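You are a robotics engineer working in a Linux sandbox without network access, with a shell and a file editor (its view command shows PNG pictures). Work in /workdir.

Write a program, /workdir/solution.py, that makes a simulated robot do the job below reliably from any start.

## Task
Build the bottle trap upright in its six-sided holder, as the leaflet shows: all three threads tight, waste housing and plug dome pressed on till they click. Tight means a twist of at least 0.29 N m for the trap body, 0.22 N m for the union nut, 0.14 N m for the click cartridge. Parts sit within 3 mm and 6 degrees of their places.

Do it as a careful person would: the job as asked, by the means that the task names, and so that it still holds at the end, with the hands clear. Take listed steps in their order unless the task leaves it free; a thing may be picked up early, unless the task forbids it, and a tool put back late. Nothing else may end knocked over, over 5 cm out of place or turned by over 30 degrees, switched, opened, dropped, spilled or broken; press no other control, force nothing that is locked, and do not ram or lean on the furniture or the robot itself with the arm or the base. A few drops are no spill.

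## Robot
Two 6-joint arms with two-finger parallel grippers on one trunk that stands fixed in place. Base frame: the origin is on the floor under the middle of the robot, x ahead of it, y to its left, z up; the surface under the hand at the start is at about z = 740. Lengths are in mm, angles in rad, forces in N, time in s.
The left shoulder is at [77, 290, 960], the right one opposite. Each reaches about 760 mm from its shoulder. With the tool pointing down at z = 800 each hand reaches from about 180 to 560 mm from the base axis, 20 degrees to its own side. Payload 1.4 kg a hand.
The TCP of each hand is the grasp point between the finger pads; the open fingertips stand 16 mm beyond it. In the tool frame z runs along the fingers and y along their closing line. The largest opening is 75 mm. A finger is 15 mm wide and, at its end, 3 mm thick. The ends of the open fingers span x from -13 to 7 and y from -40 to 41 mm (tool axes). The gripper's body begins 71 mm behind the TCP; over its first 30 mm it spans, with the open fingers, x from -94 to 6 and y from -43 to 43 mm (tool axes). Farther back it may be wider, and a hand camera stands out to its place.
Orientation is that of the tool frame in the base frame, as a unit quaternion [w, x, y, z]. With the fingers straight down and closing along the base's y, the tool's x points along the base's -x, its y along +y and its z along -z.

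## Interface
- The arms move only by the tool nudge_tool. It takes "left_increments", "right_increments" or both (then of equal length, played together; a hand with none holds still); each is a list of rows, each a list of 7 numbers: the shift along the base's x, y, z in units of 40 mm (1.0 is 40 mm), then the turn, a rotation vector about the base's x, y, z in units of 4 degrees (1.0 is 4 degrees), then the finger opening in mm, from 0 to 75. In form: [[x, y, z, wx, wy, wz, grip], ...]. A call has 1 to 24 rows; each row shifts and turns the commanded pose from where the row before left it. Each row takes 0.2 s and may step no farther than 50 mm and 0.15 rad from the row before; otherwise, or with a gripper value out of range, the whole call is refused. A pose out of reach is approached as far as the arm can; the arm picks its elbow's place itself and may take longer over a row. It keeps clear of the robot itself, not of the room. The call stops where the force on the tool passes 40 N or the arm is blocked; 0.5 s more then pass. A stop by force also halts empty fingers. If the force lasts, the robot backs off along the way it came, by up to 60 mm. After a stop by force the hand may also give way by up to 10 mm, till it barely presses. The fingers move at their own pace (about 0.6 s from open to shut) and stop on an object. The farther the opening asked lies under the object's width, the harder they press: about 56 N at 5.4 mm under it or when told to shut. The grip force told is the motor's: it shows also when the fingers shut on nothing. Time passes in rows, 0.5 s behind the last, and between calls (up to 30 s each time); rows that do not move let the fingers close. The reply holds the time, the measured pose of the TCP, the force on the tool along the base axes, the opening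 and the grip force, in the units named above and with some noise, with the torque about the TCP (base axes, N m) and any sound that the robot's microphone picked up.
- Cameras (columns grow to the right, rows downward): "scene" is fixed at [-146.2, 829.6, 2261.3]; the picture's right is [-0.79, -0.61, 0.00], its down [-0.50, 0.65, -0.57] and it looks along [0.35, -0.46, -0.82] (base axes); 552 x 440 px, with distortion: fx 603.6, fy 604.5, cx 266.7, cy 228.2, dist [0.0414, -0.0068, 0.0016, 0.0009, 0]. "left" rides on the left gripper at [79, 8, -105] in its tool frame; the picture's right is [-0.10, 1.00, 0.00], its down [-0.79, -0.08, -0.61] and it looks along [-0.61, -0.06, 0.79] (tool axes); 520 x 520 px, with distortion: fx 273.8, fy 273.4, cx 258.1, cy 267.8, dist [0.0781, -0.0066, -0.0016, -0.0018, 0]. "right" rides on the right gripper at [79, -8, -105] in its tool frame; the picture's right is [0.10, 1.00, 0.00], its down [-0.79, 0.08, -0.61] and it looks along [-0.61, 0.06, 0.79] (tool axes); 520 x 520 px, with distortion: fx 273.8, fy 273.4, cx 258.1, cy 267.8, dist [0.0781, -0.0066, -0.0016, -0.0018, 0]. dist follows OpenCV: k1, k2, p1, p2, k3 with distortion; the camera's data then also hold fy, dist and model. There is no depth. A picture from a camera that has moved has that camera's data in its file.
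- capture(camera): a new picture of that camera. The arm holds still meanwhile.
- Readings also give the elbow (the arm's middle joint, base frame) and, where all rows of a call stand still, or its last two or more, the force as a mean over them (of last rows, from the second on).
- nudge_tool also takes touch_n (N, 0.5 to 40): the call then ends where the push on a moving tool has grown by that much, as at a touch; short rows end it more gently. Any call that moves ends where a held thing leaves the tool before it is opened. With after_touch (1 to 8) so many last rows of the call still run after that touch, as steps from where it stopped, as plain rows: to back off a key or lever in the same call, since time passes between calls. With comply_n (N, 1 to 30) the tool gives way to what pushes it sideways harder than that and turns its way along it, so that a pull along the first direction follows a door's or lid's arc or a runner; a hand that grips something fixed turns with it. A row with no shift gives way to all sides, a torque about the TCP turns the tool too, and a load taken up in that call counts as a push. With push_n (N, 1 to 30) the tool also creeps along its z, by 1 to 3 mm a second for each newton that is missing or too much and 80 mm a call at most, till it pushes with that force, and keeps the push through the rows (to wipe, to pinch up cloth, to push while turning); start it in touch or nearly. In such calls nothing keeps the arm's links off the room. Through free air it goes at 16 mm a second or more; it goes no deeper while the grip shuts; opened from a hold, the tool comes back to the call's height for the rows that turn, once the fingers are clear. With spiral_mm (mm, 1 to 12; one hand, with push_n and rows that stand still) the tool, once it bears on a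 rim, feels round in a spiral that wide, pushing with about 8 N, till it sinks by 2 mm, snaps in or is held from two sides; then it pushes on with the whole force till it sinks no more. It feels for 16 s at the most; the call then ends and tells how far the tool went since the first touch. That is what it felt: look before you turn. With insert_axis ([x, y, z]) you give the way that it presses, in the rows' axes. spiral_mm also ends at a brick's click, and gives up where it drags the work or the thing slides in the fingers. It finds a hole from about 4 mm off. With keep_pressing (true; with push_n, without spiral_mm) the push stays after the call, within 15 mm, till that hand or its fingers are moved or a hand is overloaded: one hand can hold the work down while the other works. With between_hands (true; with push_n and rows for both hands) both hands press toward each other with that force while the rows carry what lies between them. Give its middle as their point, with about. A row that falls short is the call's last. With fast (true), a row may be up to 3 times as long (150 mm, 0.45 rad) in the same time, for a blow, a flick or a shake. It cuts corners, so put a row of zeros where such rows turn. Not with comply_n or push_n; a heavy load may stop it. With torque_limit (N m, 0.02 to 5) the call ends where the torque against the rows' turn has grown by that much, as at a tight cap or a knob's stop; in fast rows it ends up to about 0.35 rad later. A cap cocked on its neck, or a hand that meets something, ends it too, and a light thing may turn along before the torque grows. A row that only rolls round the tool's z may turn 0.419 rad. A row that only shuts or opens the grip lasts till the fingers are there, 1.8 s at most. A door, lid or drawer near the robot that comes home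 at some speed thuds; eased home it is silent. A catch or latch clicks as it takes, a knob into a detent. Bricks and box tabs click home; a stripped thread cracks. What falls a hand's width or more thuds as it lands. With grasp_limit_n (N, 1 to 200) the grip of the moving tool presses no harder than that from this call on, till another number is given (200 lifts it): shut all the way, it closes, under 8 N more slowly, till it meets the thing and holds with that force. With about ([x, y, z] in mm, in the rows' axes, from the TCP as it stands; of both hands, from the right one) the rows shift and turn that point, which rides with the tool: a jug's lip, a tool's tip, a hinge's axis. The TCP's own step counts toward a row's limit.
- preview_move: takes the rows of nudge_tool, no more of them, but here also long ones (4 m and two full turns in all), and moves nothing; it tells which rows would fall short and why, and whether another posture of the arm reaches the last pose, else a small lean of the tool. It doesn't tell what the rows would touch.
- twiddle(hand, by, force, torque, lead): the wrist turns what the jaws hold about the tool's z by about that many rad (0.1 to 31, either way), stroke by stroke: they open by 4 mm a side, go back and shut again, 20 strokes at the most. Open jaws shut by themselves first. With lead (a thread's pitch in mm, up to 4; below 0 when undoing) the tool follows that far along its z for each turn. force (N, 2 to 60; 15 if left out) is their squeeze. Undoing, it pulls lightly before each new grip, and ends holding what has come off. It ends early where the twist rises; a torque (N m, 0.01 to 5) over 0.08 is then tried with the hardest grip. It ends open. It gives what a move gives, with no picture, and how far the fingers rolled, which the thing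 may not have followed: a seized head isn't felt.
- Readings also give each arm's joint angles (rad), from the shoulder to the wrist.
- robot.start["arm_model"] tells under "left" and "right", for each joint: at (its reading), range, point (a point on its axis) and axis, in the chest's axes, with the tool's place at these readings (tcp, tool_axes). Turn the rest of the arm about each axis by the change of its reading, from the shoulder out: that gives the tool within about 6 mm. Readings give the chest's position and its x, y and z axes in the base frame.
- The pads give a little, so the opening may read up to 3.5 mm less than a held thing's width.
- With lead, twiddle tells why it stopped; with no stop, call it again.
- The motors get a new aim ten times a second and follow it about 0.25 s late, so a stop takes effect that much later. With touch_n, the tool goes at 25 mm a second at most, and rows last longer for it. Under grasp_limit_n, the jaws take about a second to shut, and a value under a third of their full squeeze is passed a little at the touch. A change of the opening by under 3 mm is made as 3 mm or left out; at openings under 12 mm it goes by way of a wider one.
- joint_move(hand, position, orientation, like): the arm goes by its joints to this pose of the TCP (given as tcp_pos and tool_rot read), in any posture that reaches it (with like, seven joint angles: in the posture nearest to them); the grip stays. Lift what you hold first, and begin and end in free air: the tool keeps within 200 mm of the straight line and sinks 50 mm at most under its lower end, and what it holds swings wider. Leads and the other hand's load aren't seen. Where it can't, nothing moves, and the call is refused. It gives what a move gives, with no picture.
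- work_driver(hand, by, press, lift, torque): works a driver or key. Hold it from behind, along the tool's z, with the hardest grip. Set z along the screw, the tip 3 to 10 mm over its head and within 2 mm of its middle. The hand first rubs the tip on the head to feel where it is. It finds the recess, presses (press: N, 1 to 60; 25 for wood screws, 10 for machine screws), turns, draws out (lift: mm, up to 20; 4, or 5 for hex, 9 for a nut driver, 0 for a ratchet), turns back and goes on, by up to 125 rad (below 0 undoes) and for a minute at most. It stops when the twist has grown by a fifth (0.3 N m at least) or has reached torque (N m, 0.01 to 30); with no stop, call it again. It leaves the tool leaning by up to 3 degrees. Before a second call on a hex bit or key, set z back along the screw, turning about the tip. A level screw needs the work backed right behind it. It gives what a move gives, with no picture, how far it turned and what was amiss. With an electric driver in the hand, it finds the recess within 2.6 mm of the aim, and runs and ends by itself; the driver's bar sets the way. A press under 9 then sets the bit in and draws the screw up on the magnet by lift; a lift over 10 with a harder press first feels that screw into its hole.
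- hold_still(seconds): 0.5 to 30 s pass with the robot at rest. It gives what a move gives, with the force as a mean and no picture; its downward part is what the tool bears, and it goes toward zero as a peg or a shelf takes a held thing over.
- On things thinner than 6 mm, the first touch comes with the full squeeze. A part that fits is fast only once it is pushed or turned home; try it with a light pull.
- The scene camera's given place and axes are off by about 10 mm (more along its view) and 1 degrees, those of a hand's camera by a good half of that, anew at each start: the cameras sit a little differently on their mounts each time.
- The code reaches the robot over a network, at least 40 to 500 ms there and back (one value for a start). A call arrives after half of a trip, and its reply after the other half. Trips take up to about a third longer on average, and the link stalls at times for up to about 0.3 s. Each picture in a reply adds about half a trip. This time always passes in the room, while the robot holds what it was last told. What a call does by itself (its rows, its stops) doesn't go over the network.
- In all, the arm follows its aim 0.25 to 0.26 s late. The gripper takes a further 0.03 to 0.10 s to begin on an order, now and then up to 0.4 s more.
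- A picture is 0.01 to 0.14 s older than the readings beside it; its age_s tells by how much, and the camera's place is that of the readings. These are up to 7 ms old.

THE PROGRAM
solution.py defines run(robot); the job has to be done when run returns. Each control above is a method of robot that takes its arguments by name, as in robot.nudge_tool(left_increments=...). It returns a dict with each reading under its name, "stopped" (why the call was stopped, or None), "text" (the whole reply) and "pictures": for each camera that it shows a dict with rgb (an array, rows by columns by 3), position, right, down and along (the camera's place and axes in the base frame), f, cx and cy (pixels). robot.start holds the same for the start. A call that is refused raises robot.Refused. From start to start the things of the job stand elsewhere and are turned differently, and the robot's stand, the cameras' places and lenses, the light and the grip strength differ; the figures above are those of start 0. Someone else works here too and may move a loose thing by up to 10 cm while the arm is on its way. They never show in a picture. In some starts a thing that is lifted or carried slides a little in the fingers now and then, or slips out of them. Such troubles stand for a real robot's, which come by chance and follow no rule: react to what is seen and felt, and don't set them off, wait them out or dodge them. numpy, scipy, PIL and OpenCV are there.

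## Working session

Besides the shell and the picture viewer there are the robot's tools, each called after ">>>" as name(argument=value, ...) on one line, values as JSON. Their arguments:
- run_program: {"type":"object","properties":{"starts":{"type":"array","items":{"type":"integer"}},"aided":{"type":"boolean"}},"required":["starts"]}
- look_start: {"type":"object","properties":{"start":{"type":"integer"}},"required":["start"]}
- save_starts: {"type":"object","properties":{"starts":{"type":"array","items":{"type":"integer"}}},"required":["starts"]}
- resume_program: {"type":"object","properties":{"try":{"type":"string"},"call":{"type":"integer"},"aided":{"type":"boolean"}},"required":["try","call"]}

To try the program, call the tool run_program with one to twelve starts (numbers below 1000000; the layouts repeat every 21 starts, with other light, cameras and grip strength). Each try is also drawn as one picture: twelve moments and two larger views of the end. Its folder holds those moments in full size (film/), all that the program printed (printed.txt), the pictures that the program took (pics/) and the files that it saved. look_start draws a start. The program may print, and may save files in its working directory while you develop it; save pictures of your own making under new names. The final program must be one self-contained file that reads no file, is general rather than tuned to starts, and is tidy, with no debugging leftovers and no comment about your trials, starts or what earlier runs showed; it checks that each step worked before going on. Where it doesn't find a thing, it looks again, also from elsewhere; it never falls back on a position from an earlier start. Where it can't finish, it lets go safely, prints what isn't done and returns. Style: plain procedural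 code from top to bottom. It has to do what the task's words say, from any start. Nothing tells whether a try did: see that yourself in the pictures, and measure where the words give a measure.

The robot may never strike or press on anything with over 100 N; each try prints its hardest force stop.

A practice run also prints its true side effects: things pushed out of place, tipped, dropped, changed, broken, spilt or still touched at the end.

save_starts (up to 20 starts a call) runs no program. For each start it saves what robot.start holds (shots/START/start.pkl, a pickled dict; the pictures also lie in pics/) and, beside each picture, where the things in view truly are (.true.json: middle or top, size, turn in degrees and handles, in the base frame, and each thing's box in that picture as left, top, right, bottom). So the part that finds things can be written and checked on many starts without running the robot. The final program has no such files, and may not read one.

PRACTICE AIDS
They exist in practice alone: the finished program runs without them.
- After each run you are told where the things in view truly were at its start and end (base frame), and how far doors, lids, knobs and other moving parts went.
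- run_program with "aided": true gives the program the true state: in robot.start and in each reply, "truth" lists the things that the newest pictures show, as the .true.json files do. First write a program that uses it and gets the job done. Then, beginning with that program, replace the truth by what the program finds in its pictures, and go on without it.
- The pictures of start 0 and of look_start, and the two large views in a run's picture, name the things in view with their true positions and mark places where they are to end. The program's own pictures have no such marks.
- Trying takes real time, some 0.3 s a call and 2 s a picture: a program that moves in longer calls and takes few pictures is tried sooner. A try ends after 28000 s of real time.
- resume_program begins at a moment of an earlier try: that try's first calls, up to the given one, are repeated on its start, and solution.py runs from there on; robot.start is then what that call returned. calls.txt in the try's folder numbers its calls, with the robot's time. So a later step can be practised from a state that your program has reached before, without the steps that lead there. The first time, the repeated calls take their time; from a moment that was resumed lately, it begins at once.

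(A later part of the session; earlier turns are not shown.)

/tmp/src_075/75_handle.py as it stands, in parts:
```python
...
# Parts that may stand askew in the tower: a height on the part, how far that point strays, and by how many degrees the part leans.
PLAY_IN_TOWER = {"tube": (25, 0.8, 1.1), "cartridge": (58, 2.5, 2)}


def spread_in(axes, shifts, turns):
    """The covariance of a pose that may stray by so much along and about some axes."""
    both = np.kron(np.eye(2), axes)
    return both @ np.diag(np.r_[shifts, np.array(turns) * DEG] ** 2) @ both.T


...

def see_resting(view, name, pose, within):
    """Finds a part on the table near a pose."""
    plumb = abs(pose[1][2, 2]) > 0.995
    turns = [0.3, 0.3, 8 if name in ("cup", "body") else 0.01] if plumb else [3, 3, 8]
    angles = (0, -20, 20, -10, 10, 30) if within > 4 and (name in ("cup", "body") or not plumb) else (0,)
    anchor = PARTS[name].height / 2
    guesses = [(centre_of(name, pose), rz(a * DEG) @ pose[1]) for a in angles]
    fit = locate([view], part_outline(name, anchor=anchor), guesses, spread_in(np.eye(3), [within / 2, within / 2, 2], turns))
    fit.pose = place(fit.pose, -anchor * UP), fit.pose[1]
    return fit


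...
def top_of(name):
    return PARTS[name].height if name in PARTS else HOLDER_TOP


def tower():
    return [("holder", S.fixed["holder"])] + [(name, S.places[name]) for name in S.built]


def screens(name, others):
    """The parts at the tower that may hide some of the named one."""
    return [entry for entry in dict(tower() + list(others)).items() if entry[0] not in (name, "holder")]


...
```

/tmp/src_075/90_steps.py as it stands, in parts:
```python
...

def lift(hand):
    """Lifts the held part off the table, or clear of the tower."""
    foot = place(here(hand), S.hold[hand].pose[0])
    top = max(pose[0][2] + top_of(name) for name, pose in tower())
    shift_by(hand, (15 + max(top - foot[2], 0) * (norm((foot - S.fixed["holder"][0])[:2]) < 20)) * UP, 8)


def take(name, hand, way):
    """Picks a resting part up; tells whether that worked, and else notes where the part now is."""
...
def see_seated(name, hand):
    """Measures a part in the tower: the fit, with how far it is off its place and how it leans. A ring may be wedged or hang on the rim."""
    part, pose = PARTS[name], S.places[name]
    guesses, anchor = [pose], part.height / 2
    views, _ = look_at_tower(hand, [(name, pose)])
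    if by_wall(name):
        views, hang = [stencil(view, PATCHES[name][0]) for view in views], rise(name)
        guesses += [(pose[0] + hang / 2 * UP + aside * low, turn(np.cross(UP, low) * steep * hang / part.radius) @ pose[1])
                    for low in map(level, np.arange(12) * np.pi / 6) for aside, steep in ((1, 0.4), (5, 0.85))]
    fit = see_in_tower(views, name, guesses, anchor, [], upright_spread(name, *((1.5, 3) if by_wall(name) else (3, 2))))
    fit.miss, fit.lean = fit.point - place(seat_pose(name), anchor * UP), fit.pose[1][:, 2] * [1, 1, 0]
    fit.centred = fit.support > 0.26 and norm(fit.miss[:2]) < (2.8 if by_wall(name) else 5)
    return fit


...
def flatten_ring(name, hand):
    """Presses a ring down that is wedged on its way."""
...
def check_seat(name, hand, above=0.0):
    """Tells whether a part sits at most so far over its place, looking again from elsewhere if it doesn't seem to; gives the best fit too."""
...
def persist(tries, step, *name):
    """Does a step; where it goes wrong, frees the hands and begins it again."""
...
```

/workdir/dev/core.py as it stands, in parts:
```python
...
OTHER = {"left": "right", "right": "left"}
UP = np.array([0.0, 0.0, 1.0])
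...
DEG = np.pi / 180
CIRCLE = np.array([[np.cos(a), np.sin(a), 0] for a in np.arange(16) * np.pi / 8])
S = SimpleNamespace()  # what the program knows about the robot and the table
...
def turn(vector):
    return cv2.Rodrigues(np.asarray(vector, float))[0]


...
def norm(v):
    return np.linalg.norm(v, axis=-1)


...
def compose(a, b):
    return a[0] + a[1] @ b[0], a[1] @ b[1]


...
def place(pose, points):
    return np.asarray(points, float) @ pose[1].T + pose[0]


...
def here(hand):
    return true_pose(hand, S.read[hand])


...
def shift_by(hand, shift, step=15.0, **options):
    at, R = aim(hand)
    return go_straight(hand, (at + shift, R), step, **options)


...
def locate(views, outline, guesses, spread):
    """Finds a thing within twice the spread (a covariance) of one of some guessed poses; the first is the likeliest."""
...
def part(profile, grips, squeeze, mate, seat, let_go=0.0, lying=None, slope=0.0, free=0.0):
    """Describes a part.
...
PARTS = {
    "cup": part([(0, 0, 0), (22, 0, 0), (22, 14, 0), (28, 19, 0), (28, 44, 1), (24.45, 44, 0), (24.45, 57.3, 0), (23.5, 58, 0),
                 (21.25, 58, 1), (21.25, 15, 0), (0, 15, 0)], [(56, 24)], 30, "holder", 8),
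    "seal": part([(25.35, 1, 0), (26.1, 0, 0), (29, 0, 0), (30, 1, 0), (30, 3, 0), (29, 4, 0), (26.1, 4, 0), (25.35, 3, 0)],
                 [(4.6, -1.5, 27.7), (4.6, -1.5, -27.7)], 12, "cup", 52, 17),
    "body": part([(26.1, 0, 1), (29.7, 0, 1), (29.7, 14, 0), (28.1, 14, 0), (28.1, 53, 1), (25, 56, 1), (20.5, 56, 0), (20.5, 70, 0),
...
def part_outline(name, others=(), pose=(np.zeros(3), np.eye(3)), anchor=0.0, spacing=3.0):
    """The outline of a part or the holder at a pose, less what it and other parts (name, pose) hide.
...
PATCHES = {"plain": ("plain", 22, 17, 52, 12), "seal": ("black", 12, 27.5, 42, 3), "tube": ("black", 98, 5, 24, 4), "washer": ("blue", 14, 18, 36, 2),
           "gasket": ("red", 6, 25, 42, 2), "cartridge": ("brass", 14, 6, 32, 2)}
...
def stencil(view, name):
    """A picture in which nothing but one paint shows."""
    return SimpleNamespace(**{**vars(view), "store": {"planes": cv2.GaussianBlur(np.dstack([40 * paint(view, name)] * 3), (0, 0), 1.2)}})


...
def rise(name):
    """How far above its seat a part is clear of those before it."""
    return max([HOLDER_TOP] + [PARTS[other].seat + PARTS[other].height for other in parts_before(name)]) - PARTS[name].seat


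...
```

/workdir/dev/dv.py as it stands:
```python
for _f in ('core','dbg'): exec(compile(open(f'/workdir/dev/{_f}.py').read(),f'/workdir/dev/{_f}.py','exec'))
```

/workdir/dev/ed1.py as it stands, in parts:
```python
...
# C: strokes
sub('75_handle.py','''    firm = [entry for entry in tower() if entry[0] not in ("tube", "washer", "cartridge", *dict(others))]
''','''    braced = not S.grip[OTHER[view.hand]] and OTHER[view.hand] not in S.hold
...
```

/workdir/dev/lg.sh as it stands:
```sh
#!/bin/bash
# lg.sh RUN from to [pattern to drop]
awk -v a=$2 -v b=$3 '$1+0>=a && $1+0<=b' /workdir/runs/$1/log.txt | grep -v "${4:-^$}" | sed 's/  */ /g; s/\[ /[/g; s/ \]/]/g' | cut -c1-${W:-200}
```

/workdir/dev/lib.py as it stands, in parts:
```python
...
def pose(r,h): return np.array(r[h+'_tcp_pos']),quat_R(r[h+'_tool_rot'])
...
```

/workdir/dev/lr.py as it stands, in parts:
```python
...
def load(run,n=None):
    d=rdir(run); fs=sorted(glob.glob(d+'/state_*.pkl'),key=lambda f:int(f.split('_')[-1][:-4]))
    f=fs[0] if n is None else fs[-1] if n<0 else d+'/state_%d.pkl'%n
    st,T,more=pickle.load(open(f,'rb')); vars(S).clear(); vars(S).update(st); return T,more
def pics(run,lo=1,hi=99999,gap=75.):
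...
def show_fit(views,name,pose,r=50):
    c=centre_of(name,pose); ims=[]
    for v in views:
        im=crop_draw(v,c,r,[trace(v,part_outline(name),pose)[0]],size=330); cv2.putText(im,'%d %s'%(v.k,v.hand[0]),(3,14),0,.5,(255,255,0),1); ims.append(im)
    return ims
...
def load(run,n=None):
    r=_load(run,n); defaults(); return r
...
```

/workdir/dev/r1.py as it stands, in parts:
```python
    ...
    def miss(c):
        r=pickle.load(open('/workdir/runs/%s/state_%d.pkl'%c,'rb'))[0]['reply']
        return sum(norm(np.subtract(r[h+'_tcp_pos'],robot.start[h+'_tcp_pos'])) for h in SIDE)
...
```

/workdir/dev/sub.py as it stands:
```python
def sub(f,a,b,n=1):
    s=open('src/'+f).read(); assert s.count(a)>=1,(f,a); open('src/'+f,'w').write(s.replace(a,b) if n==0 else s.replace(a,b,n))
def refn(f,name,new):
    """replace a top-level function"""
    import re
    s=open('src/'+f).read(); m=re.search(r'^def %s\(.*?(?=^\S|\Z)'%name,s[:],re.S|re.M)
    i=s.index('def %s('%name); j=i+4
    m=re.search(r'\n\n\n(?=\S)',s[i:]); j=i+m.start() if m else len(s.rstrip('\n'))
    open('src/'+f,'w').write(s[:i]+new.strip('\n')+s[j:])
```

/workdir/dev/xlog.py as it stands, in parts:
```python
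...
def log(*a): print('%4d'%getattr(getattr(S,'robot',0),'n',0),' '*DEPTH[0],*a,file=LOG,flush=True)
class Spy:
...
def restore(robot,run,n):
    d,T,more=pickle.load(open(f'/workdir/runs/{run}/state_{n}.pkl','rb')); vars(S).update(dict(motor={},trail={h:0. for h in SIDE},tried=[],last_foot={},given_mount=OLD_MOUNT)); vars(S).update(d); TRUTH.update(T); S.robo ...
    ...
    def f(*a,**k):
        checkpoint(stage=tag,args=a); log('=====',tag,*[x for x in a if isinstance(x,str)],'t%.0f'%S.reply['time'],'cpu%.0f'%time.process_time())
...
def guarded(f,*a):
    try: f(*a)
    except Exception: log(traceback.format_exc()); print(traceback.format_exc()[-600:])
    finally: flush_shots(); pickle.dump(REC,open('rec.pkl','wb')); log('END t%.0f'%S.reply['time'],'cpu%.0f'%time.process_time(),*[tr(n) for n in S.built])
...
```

View /workdir/dev/a.png

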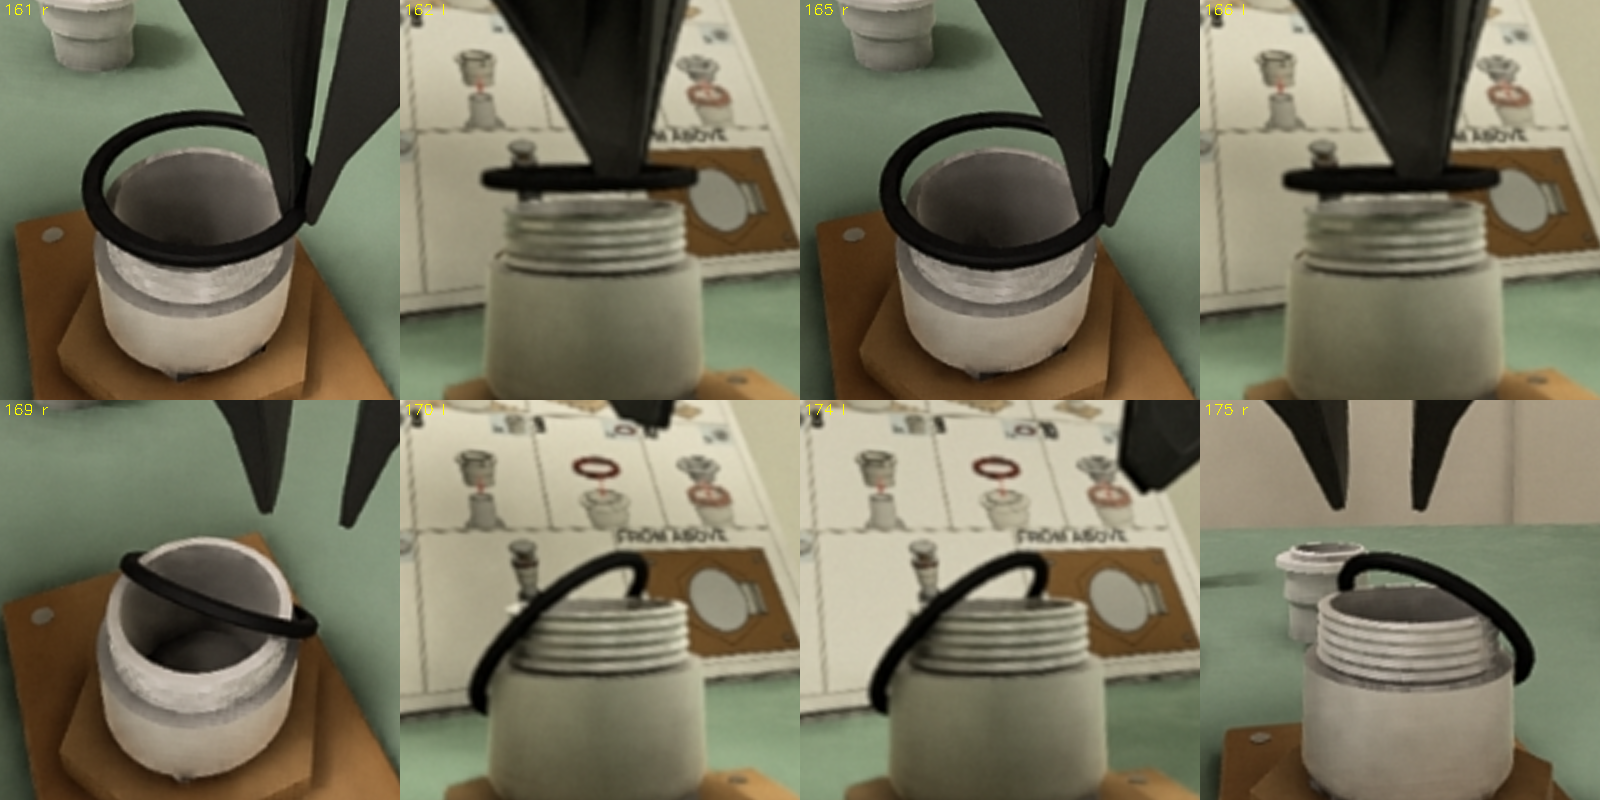

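```bash
cd /workdir/dev; cat lr.py; cat sub.py; cat r2.py | head -30; for r in 052 055 068 071 075; do ./sm.sh $(cd ../runs; ls -d ${r}_*) | grep -o "SEAL[^|]*|" | tr '\n' ' '; echo; done | cut -c1-900
```

```text
exec(open('dv.py').read())
import glob, json, time
SHORT={'trap cup':'cup','cup seal':'seal','trap body':'body','dip tube':'tube','cone washer':'washer','union nut':'nut','waste housing':'housing','basin gasket':'gasket','waste strainer':'strainer','click cartridge':'cartridge','plug dome':'dome'}
H={**{k:(520,100,0) for k in (2,4,9,10,11,14,15,19)},7:(520,50,0),**{k:(520,0,0) for k in (0,1,12,17)},6:(520,-50,0),8:(520,-100,0),18:(520,-100,0),5:(520,-300,0),13:(570,-150,0),**{k:(514.2,-228.6,-45) for k in (3,16,20)}}
def rdir(run): return glob.glob(f'/workdir/runs/{run}')[0]
def load(run,n=None):
    d=rdir(run); fs=sorted(glob.glob(d+'/state_*.pkl'),key=lambda f:int(f.split('_')[-1][:-4]))
    f=fs[0] if n is None else fs[-1] if n<0 else d+'/state_%d.pkl'%n
    st,T,more=pickle.load(open(f,'rb')); vars(S).clear(); vars(S).update(st); return T,more
def pics(run,lo=1,hi=99999,gap=75.):
    views=[]; S.gap={h:gap for h in SIDE}
    calls=[int(l.split()[0]) for l in open(rdir(run)+'/calls.txt') if 'capture' in l]
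    fs=[f for f in sorted(glob.glob(rdir(run)+'/pics/*.png'),key=lambda f:int(f.split('/')[-1].split('_')[0])) if int(f.split('/')[-1].split('_')[0])]
    for k,f in zip(calls[len(calls)-len(fs):],fs):
        cam=f[:-4].split('_')[-1]
        if lo<=k<=hi and cam in SIDE:
            j=json.load(open(f[:-4]+'.json')); j['rgb']=cv2.imread(f)[...,::-1].copy(); views.append(make_view(j,cam)); views[-1].k=k
    return views
def recal():
    S.errors={h:ERROR_USUAL.copy() for h in SIDE}; S.world*=0
    for _ in range(6): update_errors()
def show_fit(views,name,pose,r=50):
    c=centre_of(name,pose); ims=[]
    for v in views:
        im=crop_draw(v,c,r,[trace(v,part_outline(name),pose)[0]],size=330); cv2.putText(im,'%d %s'%(v.k,v.hand[0]),(3,14),0,.5,(255,255,0),1); ims.append(im)
    return ims
def defaults():
    for k,v in dict(motor={},trail={h:0. for h in SIDE},tried=[],last_foot={},given_mount=OLD_MOUNT).items():
        if not hasattr(S,k): setattr(S,k,v)
_load=load
def load(run,n=None):
    r=_load(run,n); defaults(); return r
def replay(run,start,hi=119):
    """redo the calibration from a run's pictures"""
    st=load_start(start); begin(FakeRobot(st))
    f=sorted(glob.glob(rdir(run)+'/pics/*scene.png'))[-1]; j=json.load(open(f[:-4]+'.json')); j['rgb']=cv2.imread(f)[...,::-1].copy()
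    find_workplace([make_view(j)]); V=pics(run,3,hi)
    for h in SIDE: measure_mount([v for v in V if v.hand==h][:6])
    for v in V: locate_view(v); learn_from(v)
    for v in V: locate_view(v)
    return V
def sub(f,a,b,n=1):
    s=open('src/'+f).read(); assert s.count(a)>=1,(f,a); open('src/'+f,'w').write(s.replace(a,b) if n==0 else s.replace(a,b,n))
def refn(f,name,new):
    """replace a top-level function"""
    import re
    s=open('src/'+f).read(); m=re.search(r'^def %s\(.*?(?=^\S|\Z)'%name,s[:],re.S|re.M)
    i=s.index('def %s('%name); j=i+4
    m=re.search(r'\n\n\n(?=\S)',s[i:]); j=i+m.start() if m else len(s.rstrip('\n'))
    open('src/'+f,'w').write(s[:i]+new.strip('\n')+s[j:])
CASES=[('068_start107',None),('068_start103',None),('068_start98',None)]
CASES=[(r,int([l for l in open(f'/workdir/runs/{r}/log.txt') if '===== tighten body' in l][0].split()[0])) for r,_ in CASES]
def main(robot):
    def miss(c):
        r=pickle.load(open('/workdir/runs/%s/state_%d.pkl'%c,'rb'))[0]['reply']
        return sum(norm(np.subtract(r[h+'_tcp_pos'],robot.start[h+'_tcp_pos'])) for h in SIDE)
    more=restore(robot,*min(CASES,key=miss)); name='body'
    hand=min(SIDE,key=lambda hand: norm(S.fixed["holder"][0]-shoulder(hand))); S.watcher=None; park(OTHER[hand])
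    foot,axes=S.places[name]; S.grip[hand]=72.; tilt,first,last=plan_strokes(name,foot,hand,72.); middle=(first+last)/2
    off=close_in(hand,stroke_pose(name,foot,middle,tilt))+aim(hand)[0]-here(hand)[0]
    def go(a,b,step,lift=0,**k):
        A=np.linspace(a,b,int(abs(a-b)/(step*DEG))+2)[1:]
        return follow(hand,[stroke_pose(name,foot+off+lift*UP*(i<len(A)-2),x,tilt) for i,x in enumerate(A)],**k)
    at=middle; total=0
    for stroke in range(2):
        go(at,last,6.5,2.5); set_grip(hand,0,grasp_limit_n=200); look(hand); log('gripped',S.gap[hand],tr('body'),tr('cup'))
        A=np.linspace(last,first,6)
        for a,b in zip(A,A[1:]):
            r=go(a,b,5,torque_limit=0.25); look(hand); report('ccw %.0f'%((b-last)/DEG),hand); log(r['stopped'],extra_text(r)[:100],tr('body'),tr('cup'))
            if r['stopped']: break
        at=first+wrap(bearing(-aim(hand)[1][:,0])-first); total+=at-last; set_grip(hand,72); look(hand); log('open',tr('body'),tr('cup'))
    S.places[name]=foot,rz(total)@axes
    let_loose(hand,72); tighten(name); log('final',tr('body'),tr('cup'))
def run(robot): guarded(main,robot)
SEAL FIND@150 miss@196 s.50 s.49 | SEAL s.59 s.59 | SEAL s.40 PR L s.51 PR L s.48 PR L s.49 | SEAL s.47 s.44 | SEAL s.53 s.53 | SEAL miss@142 s.45 s.46 | SEAL s.67 s.66 | SEAL s.56 s.56 | SEAL !165 TR@165 FIND@165 | SEAL s.47 s.48 | SEAL s.55 s.54 | SEAL s.60 s.59 | 
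SEAL s.48 s.48 | SEAL s.54 PR l9 s.45 PR l9 s.50 PR l11 s.56 | SEAL miss@174 s.60 s.62 | SEAL s.54 s.54 | SEAL s.47 s.47 | SEAL s.63 s.62 | SEAL s.53 s.52 | SEAL s.47 PR L s.53 s.56 s.52 s.58 s.61 TR@218 | SEAL mv:seal l7 FIND@265 miss@272 mv:seal L F!310 F!313 F!317 F!319 F!321 F!324 F!327 miss@332 s.50 s.50 | SEAL s.53 s.52 | SEAL s.46 s.47 | SEAL s.54 s.53 | SEAL s.63 s.62 | 
SEAL s.54 s.56 | SEAL s.51 s.51 | SEAL s.48 s.48 | SEAL s.52 s.52 | SEAL s.54 PR L s.51 PR l13 s.51 s.49 s.50 | SEAL s.64 s.64 | SEAL s.56 s.54 | SEAL s.51 s.50 | SEAL s.50 PR l3 s.50 PR l2 s.45 PR l4 s.47 | SEAL s.54 s.55 | SEAL s.51 s.53 | SEAL !201 TR@201 | SEAL FIND@201 miss@263 miss@289 mv:seal miss@302 miss@322 mv:seal miss@338 mv:seal l2 FIND@373 miss@425 mv:seal l8 TR@457 | SEAL s.21 s.23 s.22 s.18 s.18 TR@514 | SEAL FIND@514 TR@562 | SEAL FIND@562 TR@610 | SEAL FIND@610 TR@654 | 
SEAL s.48 s.47 | SEAL s.49 s.50 | SEAL s.64 s.65 | SEAL s.53 s.55 | SEAL s.62 s.62 | SEAL s.55 s.54 | SEAL s.57 s.56 | SEAL s.50 s.51 | SEAL s.50 s.51 | SEAL s.64 s.64 | SEAL s.52 s.52 | SEAL s.56 s.56 | 
SEAL s.46 s.49 | SEAL s.52 s.52 | SEAL s.50 s.49 | SEAL s.45 s.46 s.36 s.30 | SEAL s.63 s.62 | SEAL s.53 s.55 | SEAL s.14 s.13 s.13 s.12 s.12 TR@181 | SEAL FIND@181 TR@238 | SEAL FIND@238 TR@284 | SEAL FIND@284 TR@330 | SEAL FIND@330 TR@378 | SEAL FIND@378 TR@422 | SEAL s.63 s.64 | SEAL s.52 s.54 | SEAL s.58 s.56 | SEAL s.43 s.43 | SEAL s.47 s.49 | 
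```

```bash
cd /workdir/dev; cat > t56.py <<'EOF'
import re,glob,sys,numpy as np
name,mate=sys.argv[1:3]
def vec(l,key): return np.array(re.search(key+r' \[([^\]]*)\]',l).group(1).split(),float)
for run in sorted(sum([glob.glob(f'/workdir/runs/{r}_start*') for r in ('052','055','068','071','075')],[])):
    L=open(run+'/log.txt').read().split('\n')
    for i,l in enumerate(L):
        if f'===== flatten_ring {name}' in l:
            up=[x for x in L[i-3:i] if f'see {name}' in x][-1]; lo=[x for x in L[i-4:i] if f'see {mate}' in x][-1]
            seat=[x for x in L[i:i+8] if 'SEAT' in x][0]; after=[x for x in L[i:i+8] if f'see {name}' in x][0]
            j=max(k for k in range(i) if '===== put_in' in L[k]); n=sum(f'see {name}' in x for x in L[j:i])
            m=vec(up,' at')-vec(lo,' at'); T=lambda x: np.array(re.search(r'T\[\w+ \[([^\]]*)\]',x).group(1).split(','),float)
            print(run[14:],n,'miss',m.round(1),'%.1f'%np.hypot(*m[:2]),'lean',vec(up,'lean'),'mate',vec(lo,' at')[:2],'T',T(up)-T(lo),re.search(r'tilt (\d+)',up).group(1),'=>',re.search(r'tilt (\d+)',after).group(1),T(after)-T(lo))
            break
EOF
python3 t56.py seal cup
```

```text
052_start49 3 miss [0.3 0.6 3.6] 0.7 lean [ 0.5 -0.2] mate [-0.2  0.2] T [-2.  2.] 1 => 0 [0. 0.]
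052_start50 3 miss [-0.1 -0.2  3.5] 0.2 lean [-0.1  0.4] mate [0.4 0.2] T [0. 0.] 1 => 0 [0. 0.]
052_start51 4 miss [0.3 0.1 5.2] 0.3 lean [0. 0.] mate [0.5 0.1] T [2. 0.] 1 => 13 [1. 0.]
052_start52 4 miss [ 0.6 -0.4  6.3] 0.7 lean [0.5 0.4] mate [ 0.8 -0.1] T [0. 0.] 0 => 0 [0. 0.]
052_start53 6 miss [0.3 0.4 4.7] 0.5 lean [-0.1  0. ] mate [ 0.6 -0.1] T [0. 0.] 1 => 0 [ 1. -1.]
052_start55 6 miss [-0.3  0.5  3.3] 0.6 lean [-0.2  0. ] mate [ 0.4 -0. ] T [-2. -1.] 4 => 0 [ 0. -1.]
052_start56 5 miss [-0.7  0.3  3. ] 0.8 lean [ 0.1 -0.2] mate [ 0.5 -0.1] T [-1.  0.] 1 => 0 [1. 0.]
052_start57 3 miss [-0.5  0.   4. ] 0.5 lean [0. 0.] mate [ 0.4 -0.2] T [-1.  0.] 1 => 0 [-1.  0.]
052_start59 3 miss [ 0.3 -0.4  6. ] 0.5 lean [-0.1  0.4] mate [0.1 0.1] T [0. 0.] 0 => 0 [0. 0.]
052_start61 5 miss [ 0.3 -0.4  4.8] 0.5 lean [ 0.  -0.2] mate [0.4 0.1] T [1. 0.] 0 => 0 [1. 0.]
052_start62 4 miss [-0.5  0.4  2.2] 0.6 lean [0.1 0.1] mate [0.4 0. ] T [-1.  0.] 2 => 0 [-1.  0.]
055_start46 3 miss [0.3 0.3 3.1] 0.4 lean [0.4 0.2] mate [0.6 0. ] T [1. 0.] 1 => 0 [1. 0.]
055_start47 4 miss [-0.2  0.5  4.1] 0.5 lean [ 0.2 -0.2] mate [0.2 0.1] T [0. 1.] 0 => 0 [0. 1.]
055_start49 3 miss [ 0.5 -0.3  3.1] 0.6 lean [0.2 0. ] mate [0.2 0.1] T [ 0. -1.] 0 => 0 [0. 1.]
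055_start53 4 miss [-0.1 -0.2  4.3] 0.2 lean [0.2 0.4] mate [ 0.4 -0.1] T [0. 0.] 1 => 0 [ 0. -1.]
055_start55 3 miss [ 0.5 -0.1  3. ] 0.5 lean [-0.2 -0.1] mate [0.2 0.1] T [1. 0.] 0 => 0 [1. 0.]
055_start58 3 miss [-0.5 -0.1  4.5] 0.5 lean [-0.1  0.1] mate [0.3 0. ] T [-1.  0.] 1 => 0 [0. 0.]
055_start60 5 miss [0.5 0.  5.3] 0.5 lean [ 0.  -0.1] mate [0.3 0.1] T [0. 0.] 0 => 0 [0. 0.]
055_start63 6 miss [-0.4 -0.3  2.1] 0.5 lean [0.2 0.3] mate [0.2 0.1] T [-3. -4.] 1 => 20 [-3. -4.]
055_start66 3 miss [0.6 0.  5.4] 0.6 lean [-0.4 -0.2] mate [ 0.4 -0.1] T [0. 0.] 1 => 0 [0. 0.]
055_start72 3 miss [0.2 0.  4.8] 0.2 lean [0.1 0.2] mate [ 0.4 -0.1] T [0. 0.] 1 => 0 [0. 0.]
055_start73 3 miss [0.2 0.  3.7] 0.2 lean [0.2 0.2] mate [0.5 0.1] T [ 1. -1.] 1 => 0 [0. 0.]
055_start83 3 miss [-0.4  0.2  3.6] 0.4 lean [0.1 0.1] mate [0.4 0.1] T [0. 0.] 1 => 0 [1. 0.]
068_start100 3 miss [-0.4  0.3  3.8] 0.5 lean [0.2 0.3] mate [0.3 0.1] T [-1.  0.] 1 => 0 [-1.  0.]
068_start101 3 miss [0.5 0.1 4.2] 0.5 lean [-0.   0.4] mate [0.6 0.4] T [1. 0.] 1 => 0 [0. 0.]
068_start102 3 miss [-0.4  0.1  7.5] 0.4 lean [0.1 0.1] mate [0.2 0. ] T [1. 0.] 0 => 0 [1. 0.]
068_start103 2 miss [0.4 0.1 8.8] 0.4 lean [0.  0.2] mate [ 0.1 -0.1] T [0. 0.] 0 => 0 [0. 0.]
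068_start104 3 miss [-0.3  0.2  5.6] 0.4 lean [ 0.2 -0.5] mate [0.5 0. ] T [0. 0.] 1 => 17 [-2.  0.]
068_start105 3 miss [0.3 0.3 4.2] 0.4 lean [-0.1  0.1] mate [0.4 0.3] T [-1.  0.] 1 => 0 [0. 0.]
068_start106 2 miss [0.3 0.3 8.4] 0.4 lean [ 0.1 -0. ] mate [0.2 0. ] T [0. 0.] 0 => 0 [1. 0.]
068_start107 3 miss [-0.2 -0.7  6.3] 0.7 lean [ 0.4 -0.6] mate [0.5 0.1] T [-1.  0.] 1 => 0 [0. 1.]
068_start96 6 miss [ 1.3 -0.1  6.2] 1.3 lean [-0.3 -0.2] mate [1.  0.1] T [ 2. -1.] 1 => 14 [-1. -1.]
068_start97 4 miss [0.3 0.5 4. ] 0.6 lean [-0.1  0. ] mate [0.3 0.1] T [0. 0.] 0 => 0 [0. 0.]
068_start98 3 miss [-0.6 -0.3  3.1] 0.7 lean [ 0.3 -0.3] mate [ 0.3 -0.2] T [-1. -1.] 0 => 0 [0. 0.]
068_start99 6 miss [-0.2 -1.3  2.5] 1.3 lean [-0.   0.3] mate [ 0.6 -0.6] T [-11. -21.] 68 => 70 [-11. -21.]
071_start108 3 miss [0.2 0.  4.5] 0.2 lean [0.1 0.1] mate [ 0.3 -0.1] T [0. 0.] 1 => 0 [1. 0.]
071_start109 4 miss [0.2 0.2 2.1] 0.3 lean [0.1 0.3] mate [ 0.5 -0.3] T [0. 0.] 0 => 0 [1. 0.]
071_start110 4 miss [0.5 0.2 3.6] 0.5 lean [-0.2 -0.3] mate [ 0.3 -0.1] T [1. 0.] 0 => 0 [0. 0.]
071_start111 2 miss [0.  0.5 9.5] 0.5 lean [-0.1  0.1] mate [ 0.2 -0.1] T [0. 1.] 1 => 0 [0. 0.]
071_start112 4 miss [0.6 0.2 4.3] 0.6 lean [ 0. -0.] mate [0.5 0.5] T [ 0. -1.] 1 => 0 [ 0. -1.]
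071_start113 6 miss [-0.7  0.5  5. ] 0.9 lean [0.1 0.1] mate [0.7 0.4] T [0. 0.] 1 => 0 [0. 0.]
071_start114 4 miss [0.  0.3 2. ] 0.3 lean [-0.1  0.1] mate [ 0.9 -0.6] T [0. 1.] 1 => 0 [0. 0.]
071_start115 5 miss [0.  0.4 5.9] 0.4 lean [0.  0.2] mate [0.5 0.1] T [0. 1.] 0 => 0 [ 0. -1.]
071_start116 4 miss [-0.1 -0.4  2.1] 0.4 lean [ 0.1 -0.1] mate [ 0.5 -0.1] T [ 0. -1.] 0 => 0 [-1.  1.]
071_start118 5 miss [0.  0.  4.2] 0.0 lean [-0.3 -0. ] mate [0.4 0.1] T [0. 0.] 1 => 0 [0. 1.]
071_start119 4 miss [0.5 0.4 4.3] 0.6 lean [ 0.2 -0.3] mate [0.5 0.1] T [0. 1.] 0 => 0 [0. 1.]
071_start96 4 miss [0.3 0.2 5.1] 0.4 lean [0.  0.2] mate [0.3 0.2] T [ 0. -1.] 1 => 0 [ 0. -1.]
075_start117 4 miss [0.1 0.  5.5] 0.1 lean [0.1 0. ] mate [ 0.4 -0.1] T [1. 0.] 1 => 0 [1. 0.]
075_start120 6 miss [ 0.5 -0.3  2.5] 0.6 lean [-0.2 -0.3] mate [ 0.6 -0.2] T [1. 0.] 1 => 0 [1. 0.]
075_start121 3 miss [0.3 0.3 6.4] 0.4 lean [ 0.1 -0.1] mate [0.4 0. ] T [0. 0.] 0 => 0 [0. 0.]
075_start122 3 miss [0.  0.3 5.4] 0.3 lean [-0.2 -0. ] mate [0.3 0.4] T [-1.  0.] 1 => 1 [ 0. -1.]
075_start123 4 miss [0.6 0.3 4.1] 0.7 lean [ 0.2 -0.1] mate [0.2 0.4] T [0. 0.] 0 => 0 [0. 0.]
075_start124 2 miss [-0.5 -0.6 11.3] 0.8 lean [-0.1 -0.1] mate [ 0.2 -0. ] T [-1. -1.] 0 => 0 [0. 0.]
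075_start125 4 miss [ 0.5 -0.1  5. ] 0.5 lean [ 0.  -0.2] mate [0.7 0.2] T [1. 0.] 1 => 46 [11. -1.]
075_start126 4 miss [ 0.3 -0.2  2.9] 0.4 lean [ 0.2 -0.1] mate [0.8 0.2] T [0. 0.] 0 => 0 [0. 0.]
075_start127 4 miss [ 0.7 -0.1  3.8] 0.7 lean [-0.1 -0.1] mate [0.1 0.1] T [-1. -2.] 1 => 0 [0. 0.]
075_start128 4 miss [-0.4  0.3  2.5] 0.5 lean [-0.1  0.1] mate [0.7 0. ] T [-1.  0.] 1 => 0 [1. 0.]
075_start129 3 miss [0.5 0.3 5.3] 0.6 lean [-0.2 -0.2] mate [ 0.6 -0.1] T [0. 0.] 1 => 0 [0. 0.]
075_start130 4 miss [ 0.1 -0.5  8.3] 0.5 lean [ 0.1 -0.1] mate [0.3 0. ] T [0. 0.] 0 => 0 [0. 0.]
```

```bash
cd /workdir/dev; cat > e.tmp.py <<'EOF'
exec(open('sub.py').read())
sub('90_steps.py','''        views, hang = [stencil(view, PATCHES[name][0]) for view in views], rise(name)
        guesses += [(pose[0] + hang / 2 * UP + aside * low, turn(np.cross(UP, low) * steep * hang / part.radius) @ pose[1])
                    for low in map(level, np.arange(12) * np.pi / 6) for aside, steep in ((1, 0.4), (5, 0.85))]
''','''        views = [stencil(view, PATCHES[name][0]) for view in views]
        guesses += [(pose[0] + above * UP + aside * low, turn(np.cross(UP, low) * lean * DEG) @ pose[1])
                    for aside, above, lean, count in HANGS[name] for low in map(level, np.arange(count) * 2 * np.pi / count)]
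''')
sub('75_handle.py','''PLAY_IN_TOWER = {"tube": (25, 0.8, 1.1), "cartridge": (58, 2.5, 2)}
''','''PLAY_IN_TOWER = {"tube": (25, 0.8, 1.1), "cartridge": (58, 2.5, 2)}
# How a ring may be caught on its way down: how far aside and above its seat, at what lean in degrees, and in how many directions that is tried.
HANGS = {"seal": [(1, 7, 11, 12), (5, 7, 23, 12), (10, 4.5, 45, 20)], "gasket": [(1, 2.5, 4, 12), (5, 2.5, 8.5, 12)]}
''')
EOF
python3 e.tmp.py; ./build.sh; cat > t57.py <<'EOF'
exec(open('lr.py').read())
import sys
# t57.py RUN state name k,k k,k ... : see_seated offline
run,st,name=sys.argv[1],int(sys.argv[2]),sys.argv[3]; ims=[]
for ks in sys.argv[4:]:
    ks=list(map(int,ks.split(','))); T,_=load(run,st); grip=dict(S.gap)
    V=[v for v in pics(run,min(ks),max(ks),14.) if v.k in ks]; it=iter(V); S.gap=grip
    look=lambda h: next(it); S.watcher=OTHER[V[0].hand] if len(V)>1 else None; hide_hand=lambda *a: None
    t=time.process_time(); f=see_seated(name,V[0].hand)
    print(ks,'%.2f'%f.support,f.miss.round(1),(f.lean[:2]/DEG).round(1),'tilt %.0f'%(np.arccos(f.pose[1][2,2])/DEG),'%.1fs'%(time.process_time()-t)); ims+=show_fit(V,name,f.pose)
while len(ims)%5: ims.append(0*ims[0])
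cv2.imwrite('a.png',np.vstack([np.hstack(ims[k:k+5]) for k in range(0,len(ims),5)])[...,::-1])
EOF
export OMP_NUM_THREADS=1; python3 t57.py 075_start125 168 seal 169,170 171,172 174,175 177,178 180,181
```

```text
[169, 170] 0.69 [10.9 -1.1  2.9] [41.3 -2.4] tilt 46 1.2s
[171, 172] 0.70 [10.9 -1.   2.9] [41.3 -2.4] tilt 46 1.2s
[174, 175] 0.82 [10.6 -0.3  3.3] [40.9 -1.3] tilt 46 1.2s
[177, 178] 0.65 [10.2 -1.   3.2] [41.3 -1. ] tilt 46 1.2s
[180, 181] 0.60 [10.  -0.3  3.2] [41.4 -1.2] tilt 46 1.1s
```

View /workdir/dev/a.png

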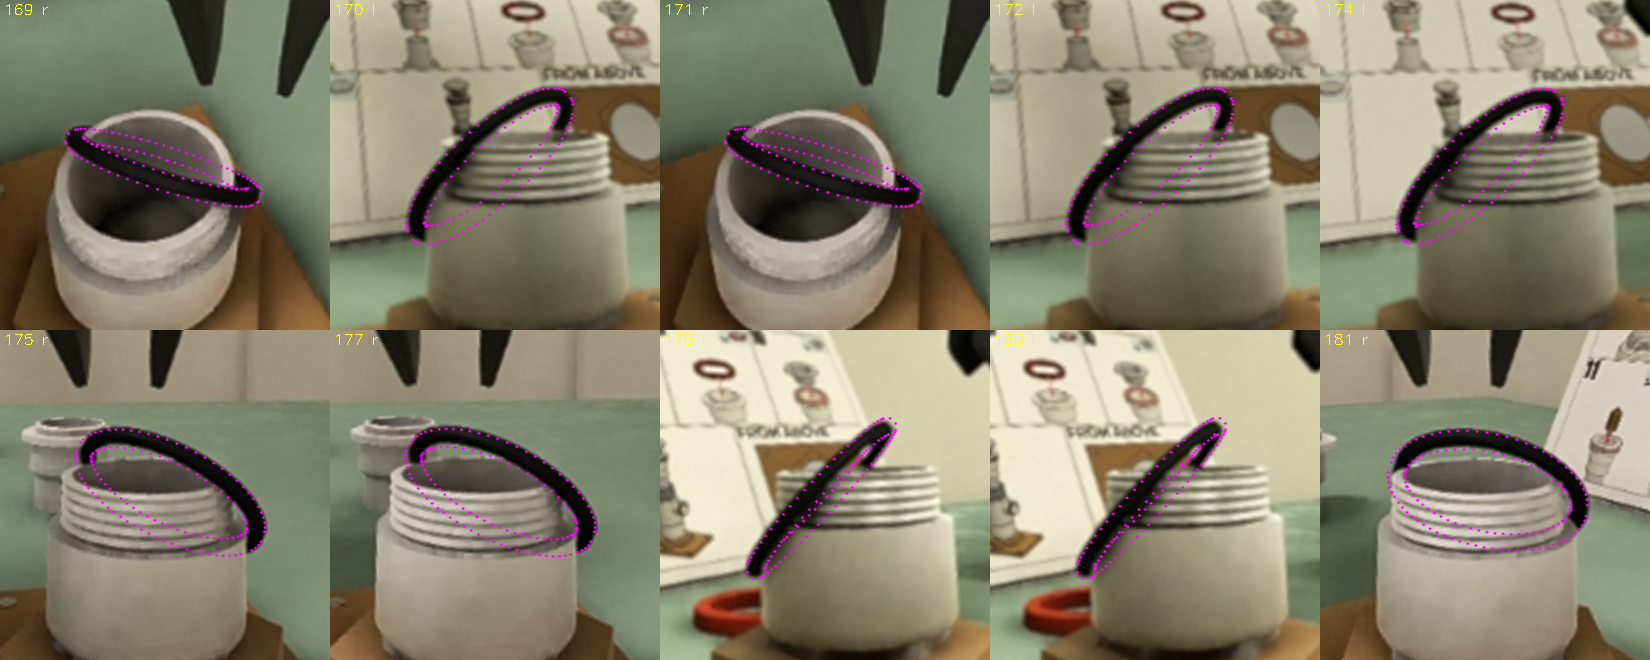

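```bash
cd /workdir/dev; cat > e.tmp.py <<'EOF'
exec(open('sub.py').read())
sub('75_handle.py','''    fit = locate([view], part_outline(name, anchor=anchor), guesses, spread_in(np.eye(3), [within / 2, within / 2, 2], turns))
''','''    outline = part_outline(name, screens(name, []) * over_holder(pose), pose, anchor)
    fit = locate([view], outline, guesses, spread_in(np.eye(3), [within / 2, within / 2, 2], turns))
''')
sub('75_handle.py','''def see_resting(view, name, pose, within):
    """Finds a part on the table near a pose."""
''','''def over_holder(pose):
    return bool(norm((pose[0] - S.fixed["holder"][0])[:2]) < 20)


def see_resting(view, name, pose, within):
    """Finds a resting part near a pose."""
''')
refn('90_steps.py','lift','''
def lift(hand):
    """Lifts the held part off the table, or clear of the tower."""
    pose = compose(here(hand), S.hold[hand].pose)
    low = place(pose, PARTS[S.hold[hand].name].radius * CIRCLE)[:, 2].min()
    top = max(at[0][2] + top_of(name) for name, at in tower())
    shift_by(hand, (15 + max(top - low, 0) * over_holder(pose)) * UP, 8)
''')
EOF
python3 e.tmp.py; cat > r3.py <<'EOF'
def main(robot):
    restore(robot,'075_start125',168); name,hand='seal','right'
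    flatten_ring(name,hand)
    sits,fit=check_seat(name,hand)
    S.built.remove(name); S.places[name],S.lost_at=fit.pose,S.fixed["holder"][0]
    persist(4,build_in,name)
def run(robot): guarded(main,robot)
EOF
./build.sh xlog.py r3.py; python3 undef.py | grep -v "unused local"
```

```text
unused globals {'run'}
```

>>> resume_program(try="075_start125", call=168, aided=true)

```text
start 125: the program ran to its end; ended at 458 s after 106 calls; force stops 0; side effects: none; picture: runs/076_start125/film.png
truly, at the start (base frame, mm): trap cup middle [377.0, -185.0, 769.0], turned -69.0 degrees; cup seal middle [357.0, -308.0, 756.0], turned -136.0 degrees; dip tube middle [686.0, 96.0, 790.0], turned 88.0 degrees; cone washer middle [304.0, -354.0, 758.0], turned -135.0 degrees; basin gasket middle [569.0, -334.0, 744.0], turned -137.0 degrees; waste strainer middle [432.0, -448.0, 751.0], turned 163.0 degrees; trap body middle [537.0, -18.0, 766.0], turned 106.0 degrees; union nut middle [445.0, -110.0, 752.0], turned -74.0 degrees; waste housing middle [657.0, -81.0, 764.0], turned -72.0 degrees; click cartridge middle [314.0, -132.0, 751.0], turned -143.0 degrees; plug dome middle [419.0, -580.0, 751.0], turned 13.0 degrees; leaflet middle [717.0, -433.0, 873.0], turned -127.0 degrees
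truly, at the end (base frame, mm): trap cup middle [509.0, -226.0, 777.0], turned -75.0 degrees; cup seal middle [509.0, -225.0, 794.0], turned -171.0 degrees; dip tube middle [686.0, 96.0, 790.0], turned 88.0 degrees; cone washer middle [304.0, -354.0, 758.0], turned -135.0 degrees; basin gasket middle [569.0, -334.0, 744.0], turned -137.0 degrees; waste strainer middle [432.0, -448.0, 751.0], turned 163.0 degrees; trap body middle [537.0, -18.0, 766.0], turned 106.0 degrees; union nut middle [445.0, -110.0, 752.0], turned -74.0 degrees; waste housing middle [657.0, -81.0, 764.0], turned -72.0 degrees; click cartridge middle [314.0, -132.0, 751.0], turned -143.0 degrees; plug dome middle [419.0, -580.0, 751.0], turned 13.0 degrees; leaflet middle [717.0, -433.0, 873.0], turned -127.0 degrees
```

```bash
cd /workdir/dev; ./sm.sh 076_start125; W=190 ./lg.sh 076_start125 168 300 "reg \|see cup" | head -60; W=170 ./lg.sh 075_start122 225 299 "reg \|see cup" | tail -32
```

```text
076_start125 s.69 s.71 s.82 s.70 s.63 | 181 SEAL mv:seal l5 s.52 s.51 | END 274 cpu22
 168 ===== flatten_ring seal right t316 cpu1
 170 see seal 0.69(0.59)/109 moved [10.9 -1.1 2.9] at [10.9 -1.1 56.9] lean [41.2 -2.4] T[seal [520.0, -227.0] yaw -154.0 tilt 46 z [769.0, 828.0]]
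 170 SEAT seal 0.69 [10.9 -1.1 2.9] [41.2 -2.4]
 170 ===== check_seat seal right t316 cpu2
 172 see seal 0.71(0.62)/109 moved [10.9 -0.9 2.9] at [10.9 -0.9 56.9] lean [41.3 -2.4] T[seal [520.0, -227.0] yaw -154.0 tilt 46 z [769.0, 828.0]]
 172 SEAT seal 0.71 [10.9 -0.9 2.9] [41.3 -2.4]
 173 watch right [463. -248. 849.]
 175 see seal 0.82(0.80)/74 moved [10.7 -0.4 3.3] at [10.7 -0.4 57.3] lean [40.9 -1.1] T[seal [520.0, -227.0] yaw -154.0 tilt 46 z [769.0, 828.0]]
 175 SEAT seal 0.82 [10.7 -0.4 3.3] [40.9 -1.1]
 176 watch left [492. -130. 839.]
 178 see seal 0.70(0.48)/76 moved [10.3 -1. 3.1] at [10.3 -1. 57.1] lean [41.1 -1.6] T[seal [520.0, -227.0] yaw -154.0 tilt 46 z [769.0, 828.0]]
 178 SEAT seal 0.70 [10.3 -1. 3.1] [41.1 -1.6]
 179 watch right [460. -233. 849.]
 181 see seal 0.63(0.49)/74 moved [9.8 -0.4 3.4] at [9.8 -0.4 57.4] lean [41.2 -1.2] T[seal [520.0, -227.0] yaw -154.0 tilt 46 z [769.0, 828.0]]
 181 SEAT seal 0.63 [9.8 -0.4 3.4] [41.2 -1.2]
 181 ===== build_in seal t330 cpu7
 181 direct seal 5 0.11
 181 ===== shift_part seal t330 cpu8
 181 move seal 0.01 [320. 0. 740.]
 181 take seal right 0 [60. 52. 0.] q2 1.00
 185 resting seal 14 0.88/74 [1.8 0.4 -1.8] [0.3 0.3 -2.1] T[seal [520.0, -227.0] yaw -154.0 tilt 46 z [769.0, 828.0]]
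 194 resting seal 4 0.80/58 [0.5 0.8 1.2] [-0.8 3.7 5.5] T[seal [521.0, -224.0] yaw -151.0 tilt 49 z [770.0, 829.0]]
 198 held seal 0.92/84 [-2.6 0.2 3.1] [1.7 4.9 -2.4] gap 2.9 T[seal [517.0, -240.0] yaw -146.0 tilt 48 z [851.0, 910.0]]
 198 taken True gap 2.9
 208 lowered 4.8 of 14.0 at [290.8 -1.4 757.8] lag [0.7 2.5 -1.5] F [-4.1, -5.7, 26.4] T [-3.98, 1.66, 0.14] gap 2.9
 212 resting seal 20 0.81/120 [0.7 -2.9 0.5] [0.1 0.2 -0.] T[seal [320.0, -5.0] yaw -129.0 tilt 0 z [740.0, 744.0]]
 212 direct seal 425 0.71
 212 take seal right 0 [45. 12. 0.] q2 1.81
 215 resting seal 14 0.96/126 [-1. -1.3 -0.3] [0.1 0.1 -0.] T[seal [320.0, -5.0] yaw -129.0 tilt 0 z [740.0, 744.0]]
 223 resting seal 4 0.96/117 [-0.9 0.3 -0.2] [0.1 0.1 0.] T[seal [320.0, -5.0] yaw -129.0 tilt 0 z [740.0, 744.0]]
 227 held seal 0.88/117 [0.4 0.3 -0.1] [0.2 -0.5 -0.] gap 4.6 T[seal [318.0, -7.0] yaw -129.0 tilt 1 z [789.0, 794.0]]
 227 taken True gap 4.6
 227 ===== put_in seal right t404 cpu15
 232 watch left [442. -105. 854.]
 234 see seal 0.77(0.56)/183 moved [-1.8 -0. 2.] at [-2. 0.2 89.2] lean [0.2 -0.2] T[seal [506.0, -226.0] yaw -172.0 tilt 0 z [829.0, 833.0]]
 243 see seal 0.77(0.64)/186 moved [0.3 -0.2 -0.6] at [-0.4 -0.4 73.9] lean [0. -0.3] T[seal [508.0, -227.0] yaw -172.0 tilt 0 z [814.0, 819.0]]
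 247 see seal 0.78(0.65)/187 moved [0.4 0.2 0.3] at [1.4 -0. 69.9] lean [-0. -0.4] T[seal [509.0, -226.0] yaw -172.0 tilt 1 z [810.0, 815.0]]
 254 see seal 0.77(0.64)/192 moved [-0.2 0.4 -0.5] at [0.1 1. 68.4] lean [0. -0.] T[seal [508.0, -225.0] yaw -171.0 tilt 1 z [809.0, 814.0]]
 259 see seal 0.75(0.59)/194 moved [-0.4 0.3 -0.4] at [-0.7 0.2 68.1] lean [-0.1 0.1] T[seal [507.0, -226.0] yaw -171.0 tilt 1 z [808.0, 813.0]]
 268 see seal 0.77(0.63)/188 moved [0.7 -0.9 0.3] at [1.8 -0.9 69.6] lean [-0. 0.] T[seal [509.0, -227.0] yaw -171.0 tilt 1 z [810.0, 815.0]]
 270 ===== flatten_ring seal right t455 cpu19
 272 see seal 0.52(0.48)/154 moved [0.7 0.7 -0.8] at [0.7 0.7 53.2] lean [-1.2 -0.8] T[seal [509.0, -225.0] yaw -171.0 tilt 0 z [792.0, 796.0]]
 272 SEAT seal 0.52 [0.7 0.7 -0.8] [-1.2 -0.8]
 272 ===== check_seat seal right t455 cpu21
 274 see seal 0.51(0.46)/154 moved [0.7 0.6 -0.9] at [0.7 0.6 53.1] lean [-1. -0.8] T[seal [509.0, -225.0] yaw -171.0 tilt 0 z [792.0, 796.0]]
 274 SEAT seal 0.51 [0.7 0.6 -0.9] [-1. -0.8]
 274 END t455 cpu22 T[cup [509.0, -226.0] yaw -75.0 tilt 0 z [748.0, 806.0]] T[seal [509.0, -225.0] yaw -171.0 tilt 0 z [792.0, 796.0]]
 232 see body 0.65(0.53)/350 moved [-0.1 -0.9 0.2] at [-0.3 -1.2 68.6] lean [-0.1 0.2] T[body [520.0, -11.0] yaw -85.0 tilt 1 z [810.0, 882.0]]
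 235 see body 0.66(0.52)/350 moved [-0. -0.1 -0.2] at [0.4 -0.2 69.6] lean [0. 0.1] T[body [521.0, -10.0] yaw -85.0 tilt 1 z [811.0, 884.0]]
 241 lowered 6.8 of 6.0 at [517.9 5.1 874.7] lag [1.9 0.4 -2.1] F [4.4, -0.9, 5.3] T [0.21, 0.25, 0.0] gap 39.2
 244 ===== check_seat body left t387 cpu101
 246 see body 0.76(0.67)/379 moved [0.4 0.8 -1.4] at [0.4 0.8 96.6] lean [0.4 0.6] T[body [521.0, -9.0] yaw -86.0 tilt 0 z [802.0, 874.0]]
 246 SEAT body 0.76 [0.4 0.8 4.6] [0.4 0.6]
 246 ===== tighten body t387 cpu102
 247 strokes [45. 93. -27.]
 261 send24 at [515.5 0.6 875.2] lag [-0.8 1.6 -0.6] F [-3.8, -5.3, -0.2] T [-0.03, -0.03, 0.08] gap 39.8
 265 send24 at [515.2 0.8 874.2] lag [0. 1.4 -0.2] F [5.6, 6.3, 2.7] T [-0.06, 0.23, 0.06] gap 39.8
 269 send24 at [515.9 -0.2 873.1] lag [-0.5 1.5 0.3] F [-7.0, -7.2, -0.1] T [0.02, -0.06, 0.11] gap 39.8
 273 send24 at [514.6 1.5 870.1] lag [0.8 0.4 2.4] F [-6.2, -6.9, 0.2] T [0.01, -0.06, 0.09] gap 39.8
 277 send24 at [516.1 0.5 871.1] lag [-0. 1.2 0.5] F [-4.5, -6.1, -0.4] T [-0.01, 0.0, 0.07] gap 39.8
 282 send48 at [513.9 1.8 868.6] lag [1.3 0.1 1.5] F [0.4, 0.0, -0.4] T [0.04, 0.05, 0.05] gap 39.8
 286 send48 at [519.2 -7.8 870.1] lag [0. 0. 0.] F [-3.2, -2.0, -0.5] T [0.04, -0.07, 0.02] gap 39.6
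 287 send1 at [519.1 -7.6 869.9] lag [-0.3 -0.8 -0.6] F [0.3, 0.0, 0.2] T [0.0, -0.02, 0.04] gap 39.6
 288 send1 at [518.6 -6.6 870.2] lag [0. -1.7 -0.9] F [6.8, 1.2, -0.3] T [-0.02, 0.12, 0.3] gap 39.6
 289 send1 at [518.6 -6.3 869.9] lag [-0.2 -2. -0.6] F [6.1, 1.2, 1.0] T [-0.11, 0.16, 0.27] gap 39.2
 290 send1 at [518.6 -5.6 869.8] lag [-0.4 -2.6 -0.4] F [4.4, 1.2, 1.4] T [-0.01, 0.03, 0.17] gap 39.2
 291 send1 at [518.7 -5.8 869.5] lag [-0.6 -2.2 -0.2] F [4.0, 1.1, 2.0] T [-0.08, -0.04, 0.17] gap 39.0
 292 send1 at [518. -5.3 869.8] lag [-0.1 -2.7 -0.5] F [2.6, 0.2, 0.4] T [0.09, 0.06, 0.42] gap 38.8
 293 send1 at [517.8 -5.7 869.7] lag [-0.1 -2.2 -0.4] F [-1.3, -1.0, 0.1] T [-0.07, 0.05, 0.46] gap 38.8
 294 send1 at [517.6 -5.4 869.8] lag [-0. -2.5 -0.5] F [4.6, -0.2, 0.0] T [-0.03, 0.18, 0.55] gap 38.8
 295 send1 at [517.4 -5.4 869.5] lag [0. -2.3 -0.1] F [-2.3, -2.8, 0.7] T [0.26, 0.05, 0.71] gap 38.8
 296 send1 at [516.9 -4.7 870.] lag [0.5 -0.7 -0.5] F [4.9, 1.6, 0.7] T [0.02, 0.16, 0.12] gap 38.8
 298 screwed body 755
 298 ===== check_seat body right t516 cpu103
 299 see body 0.59(0.59)/306 moved [0.8 0.9 -0.3] at [0.8 0.9 91.7] lean [0.5 -0.2] T[body [518.0, -8.0] yaw -104.0 tilt 0 z [796.0, 868.0]]
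 299 SEAT body 0.59 [0.8 0.9 -0.3] [0.5 -0.2]
 299 ===== build_in tube t516 cpu104
 299 direct tube 204 0.94
 299 take tube right 0 [45. 37. 0.] q2 1.37
```

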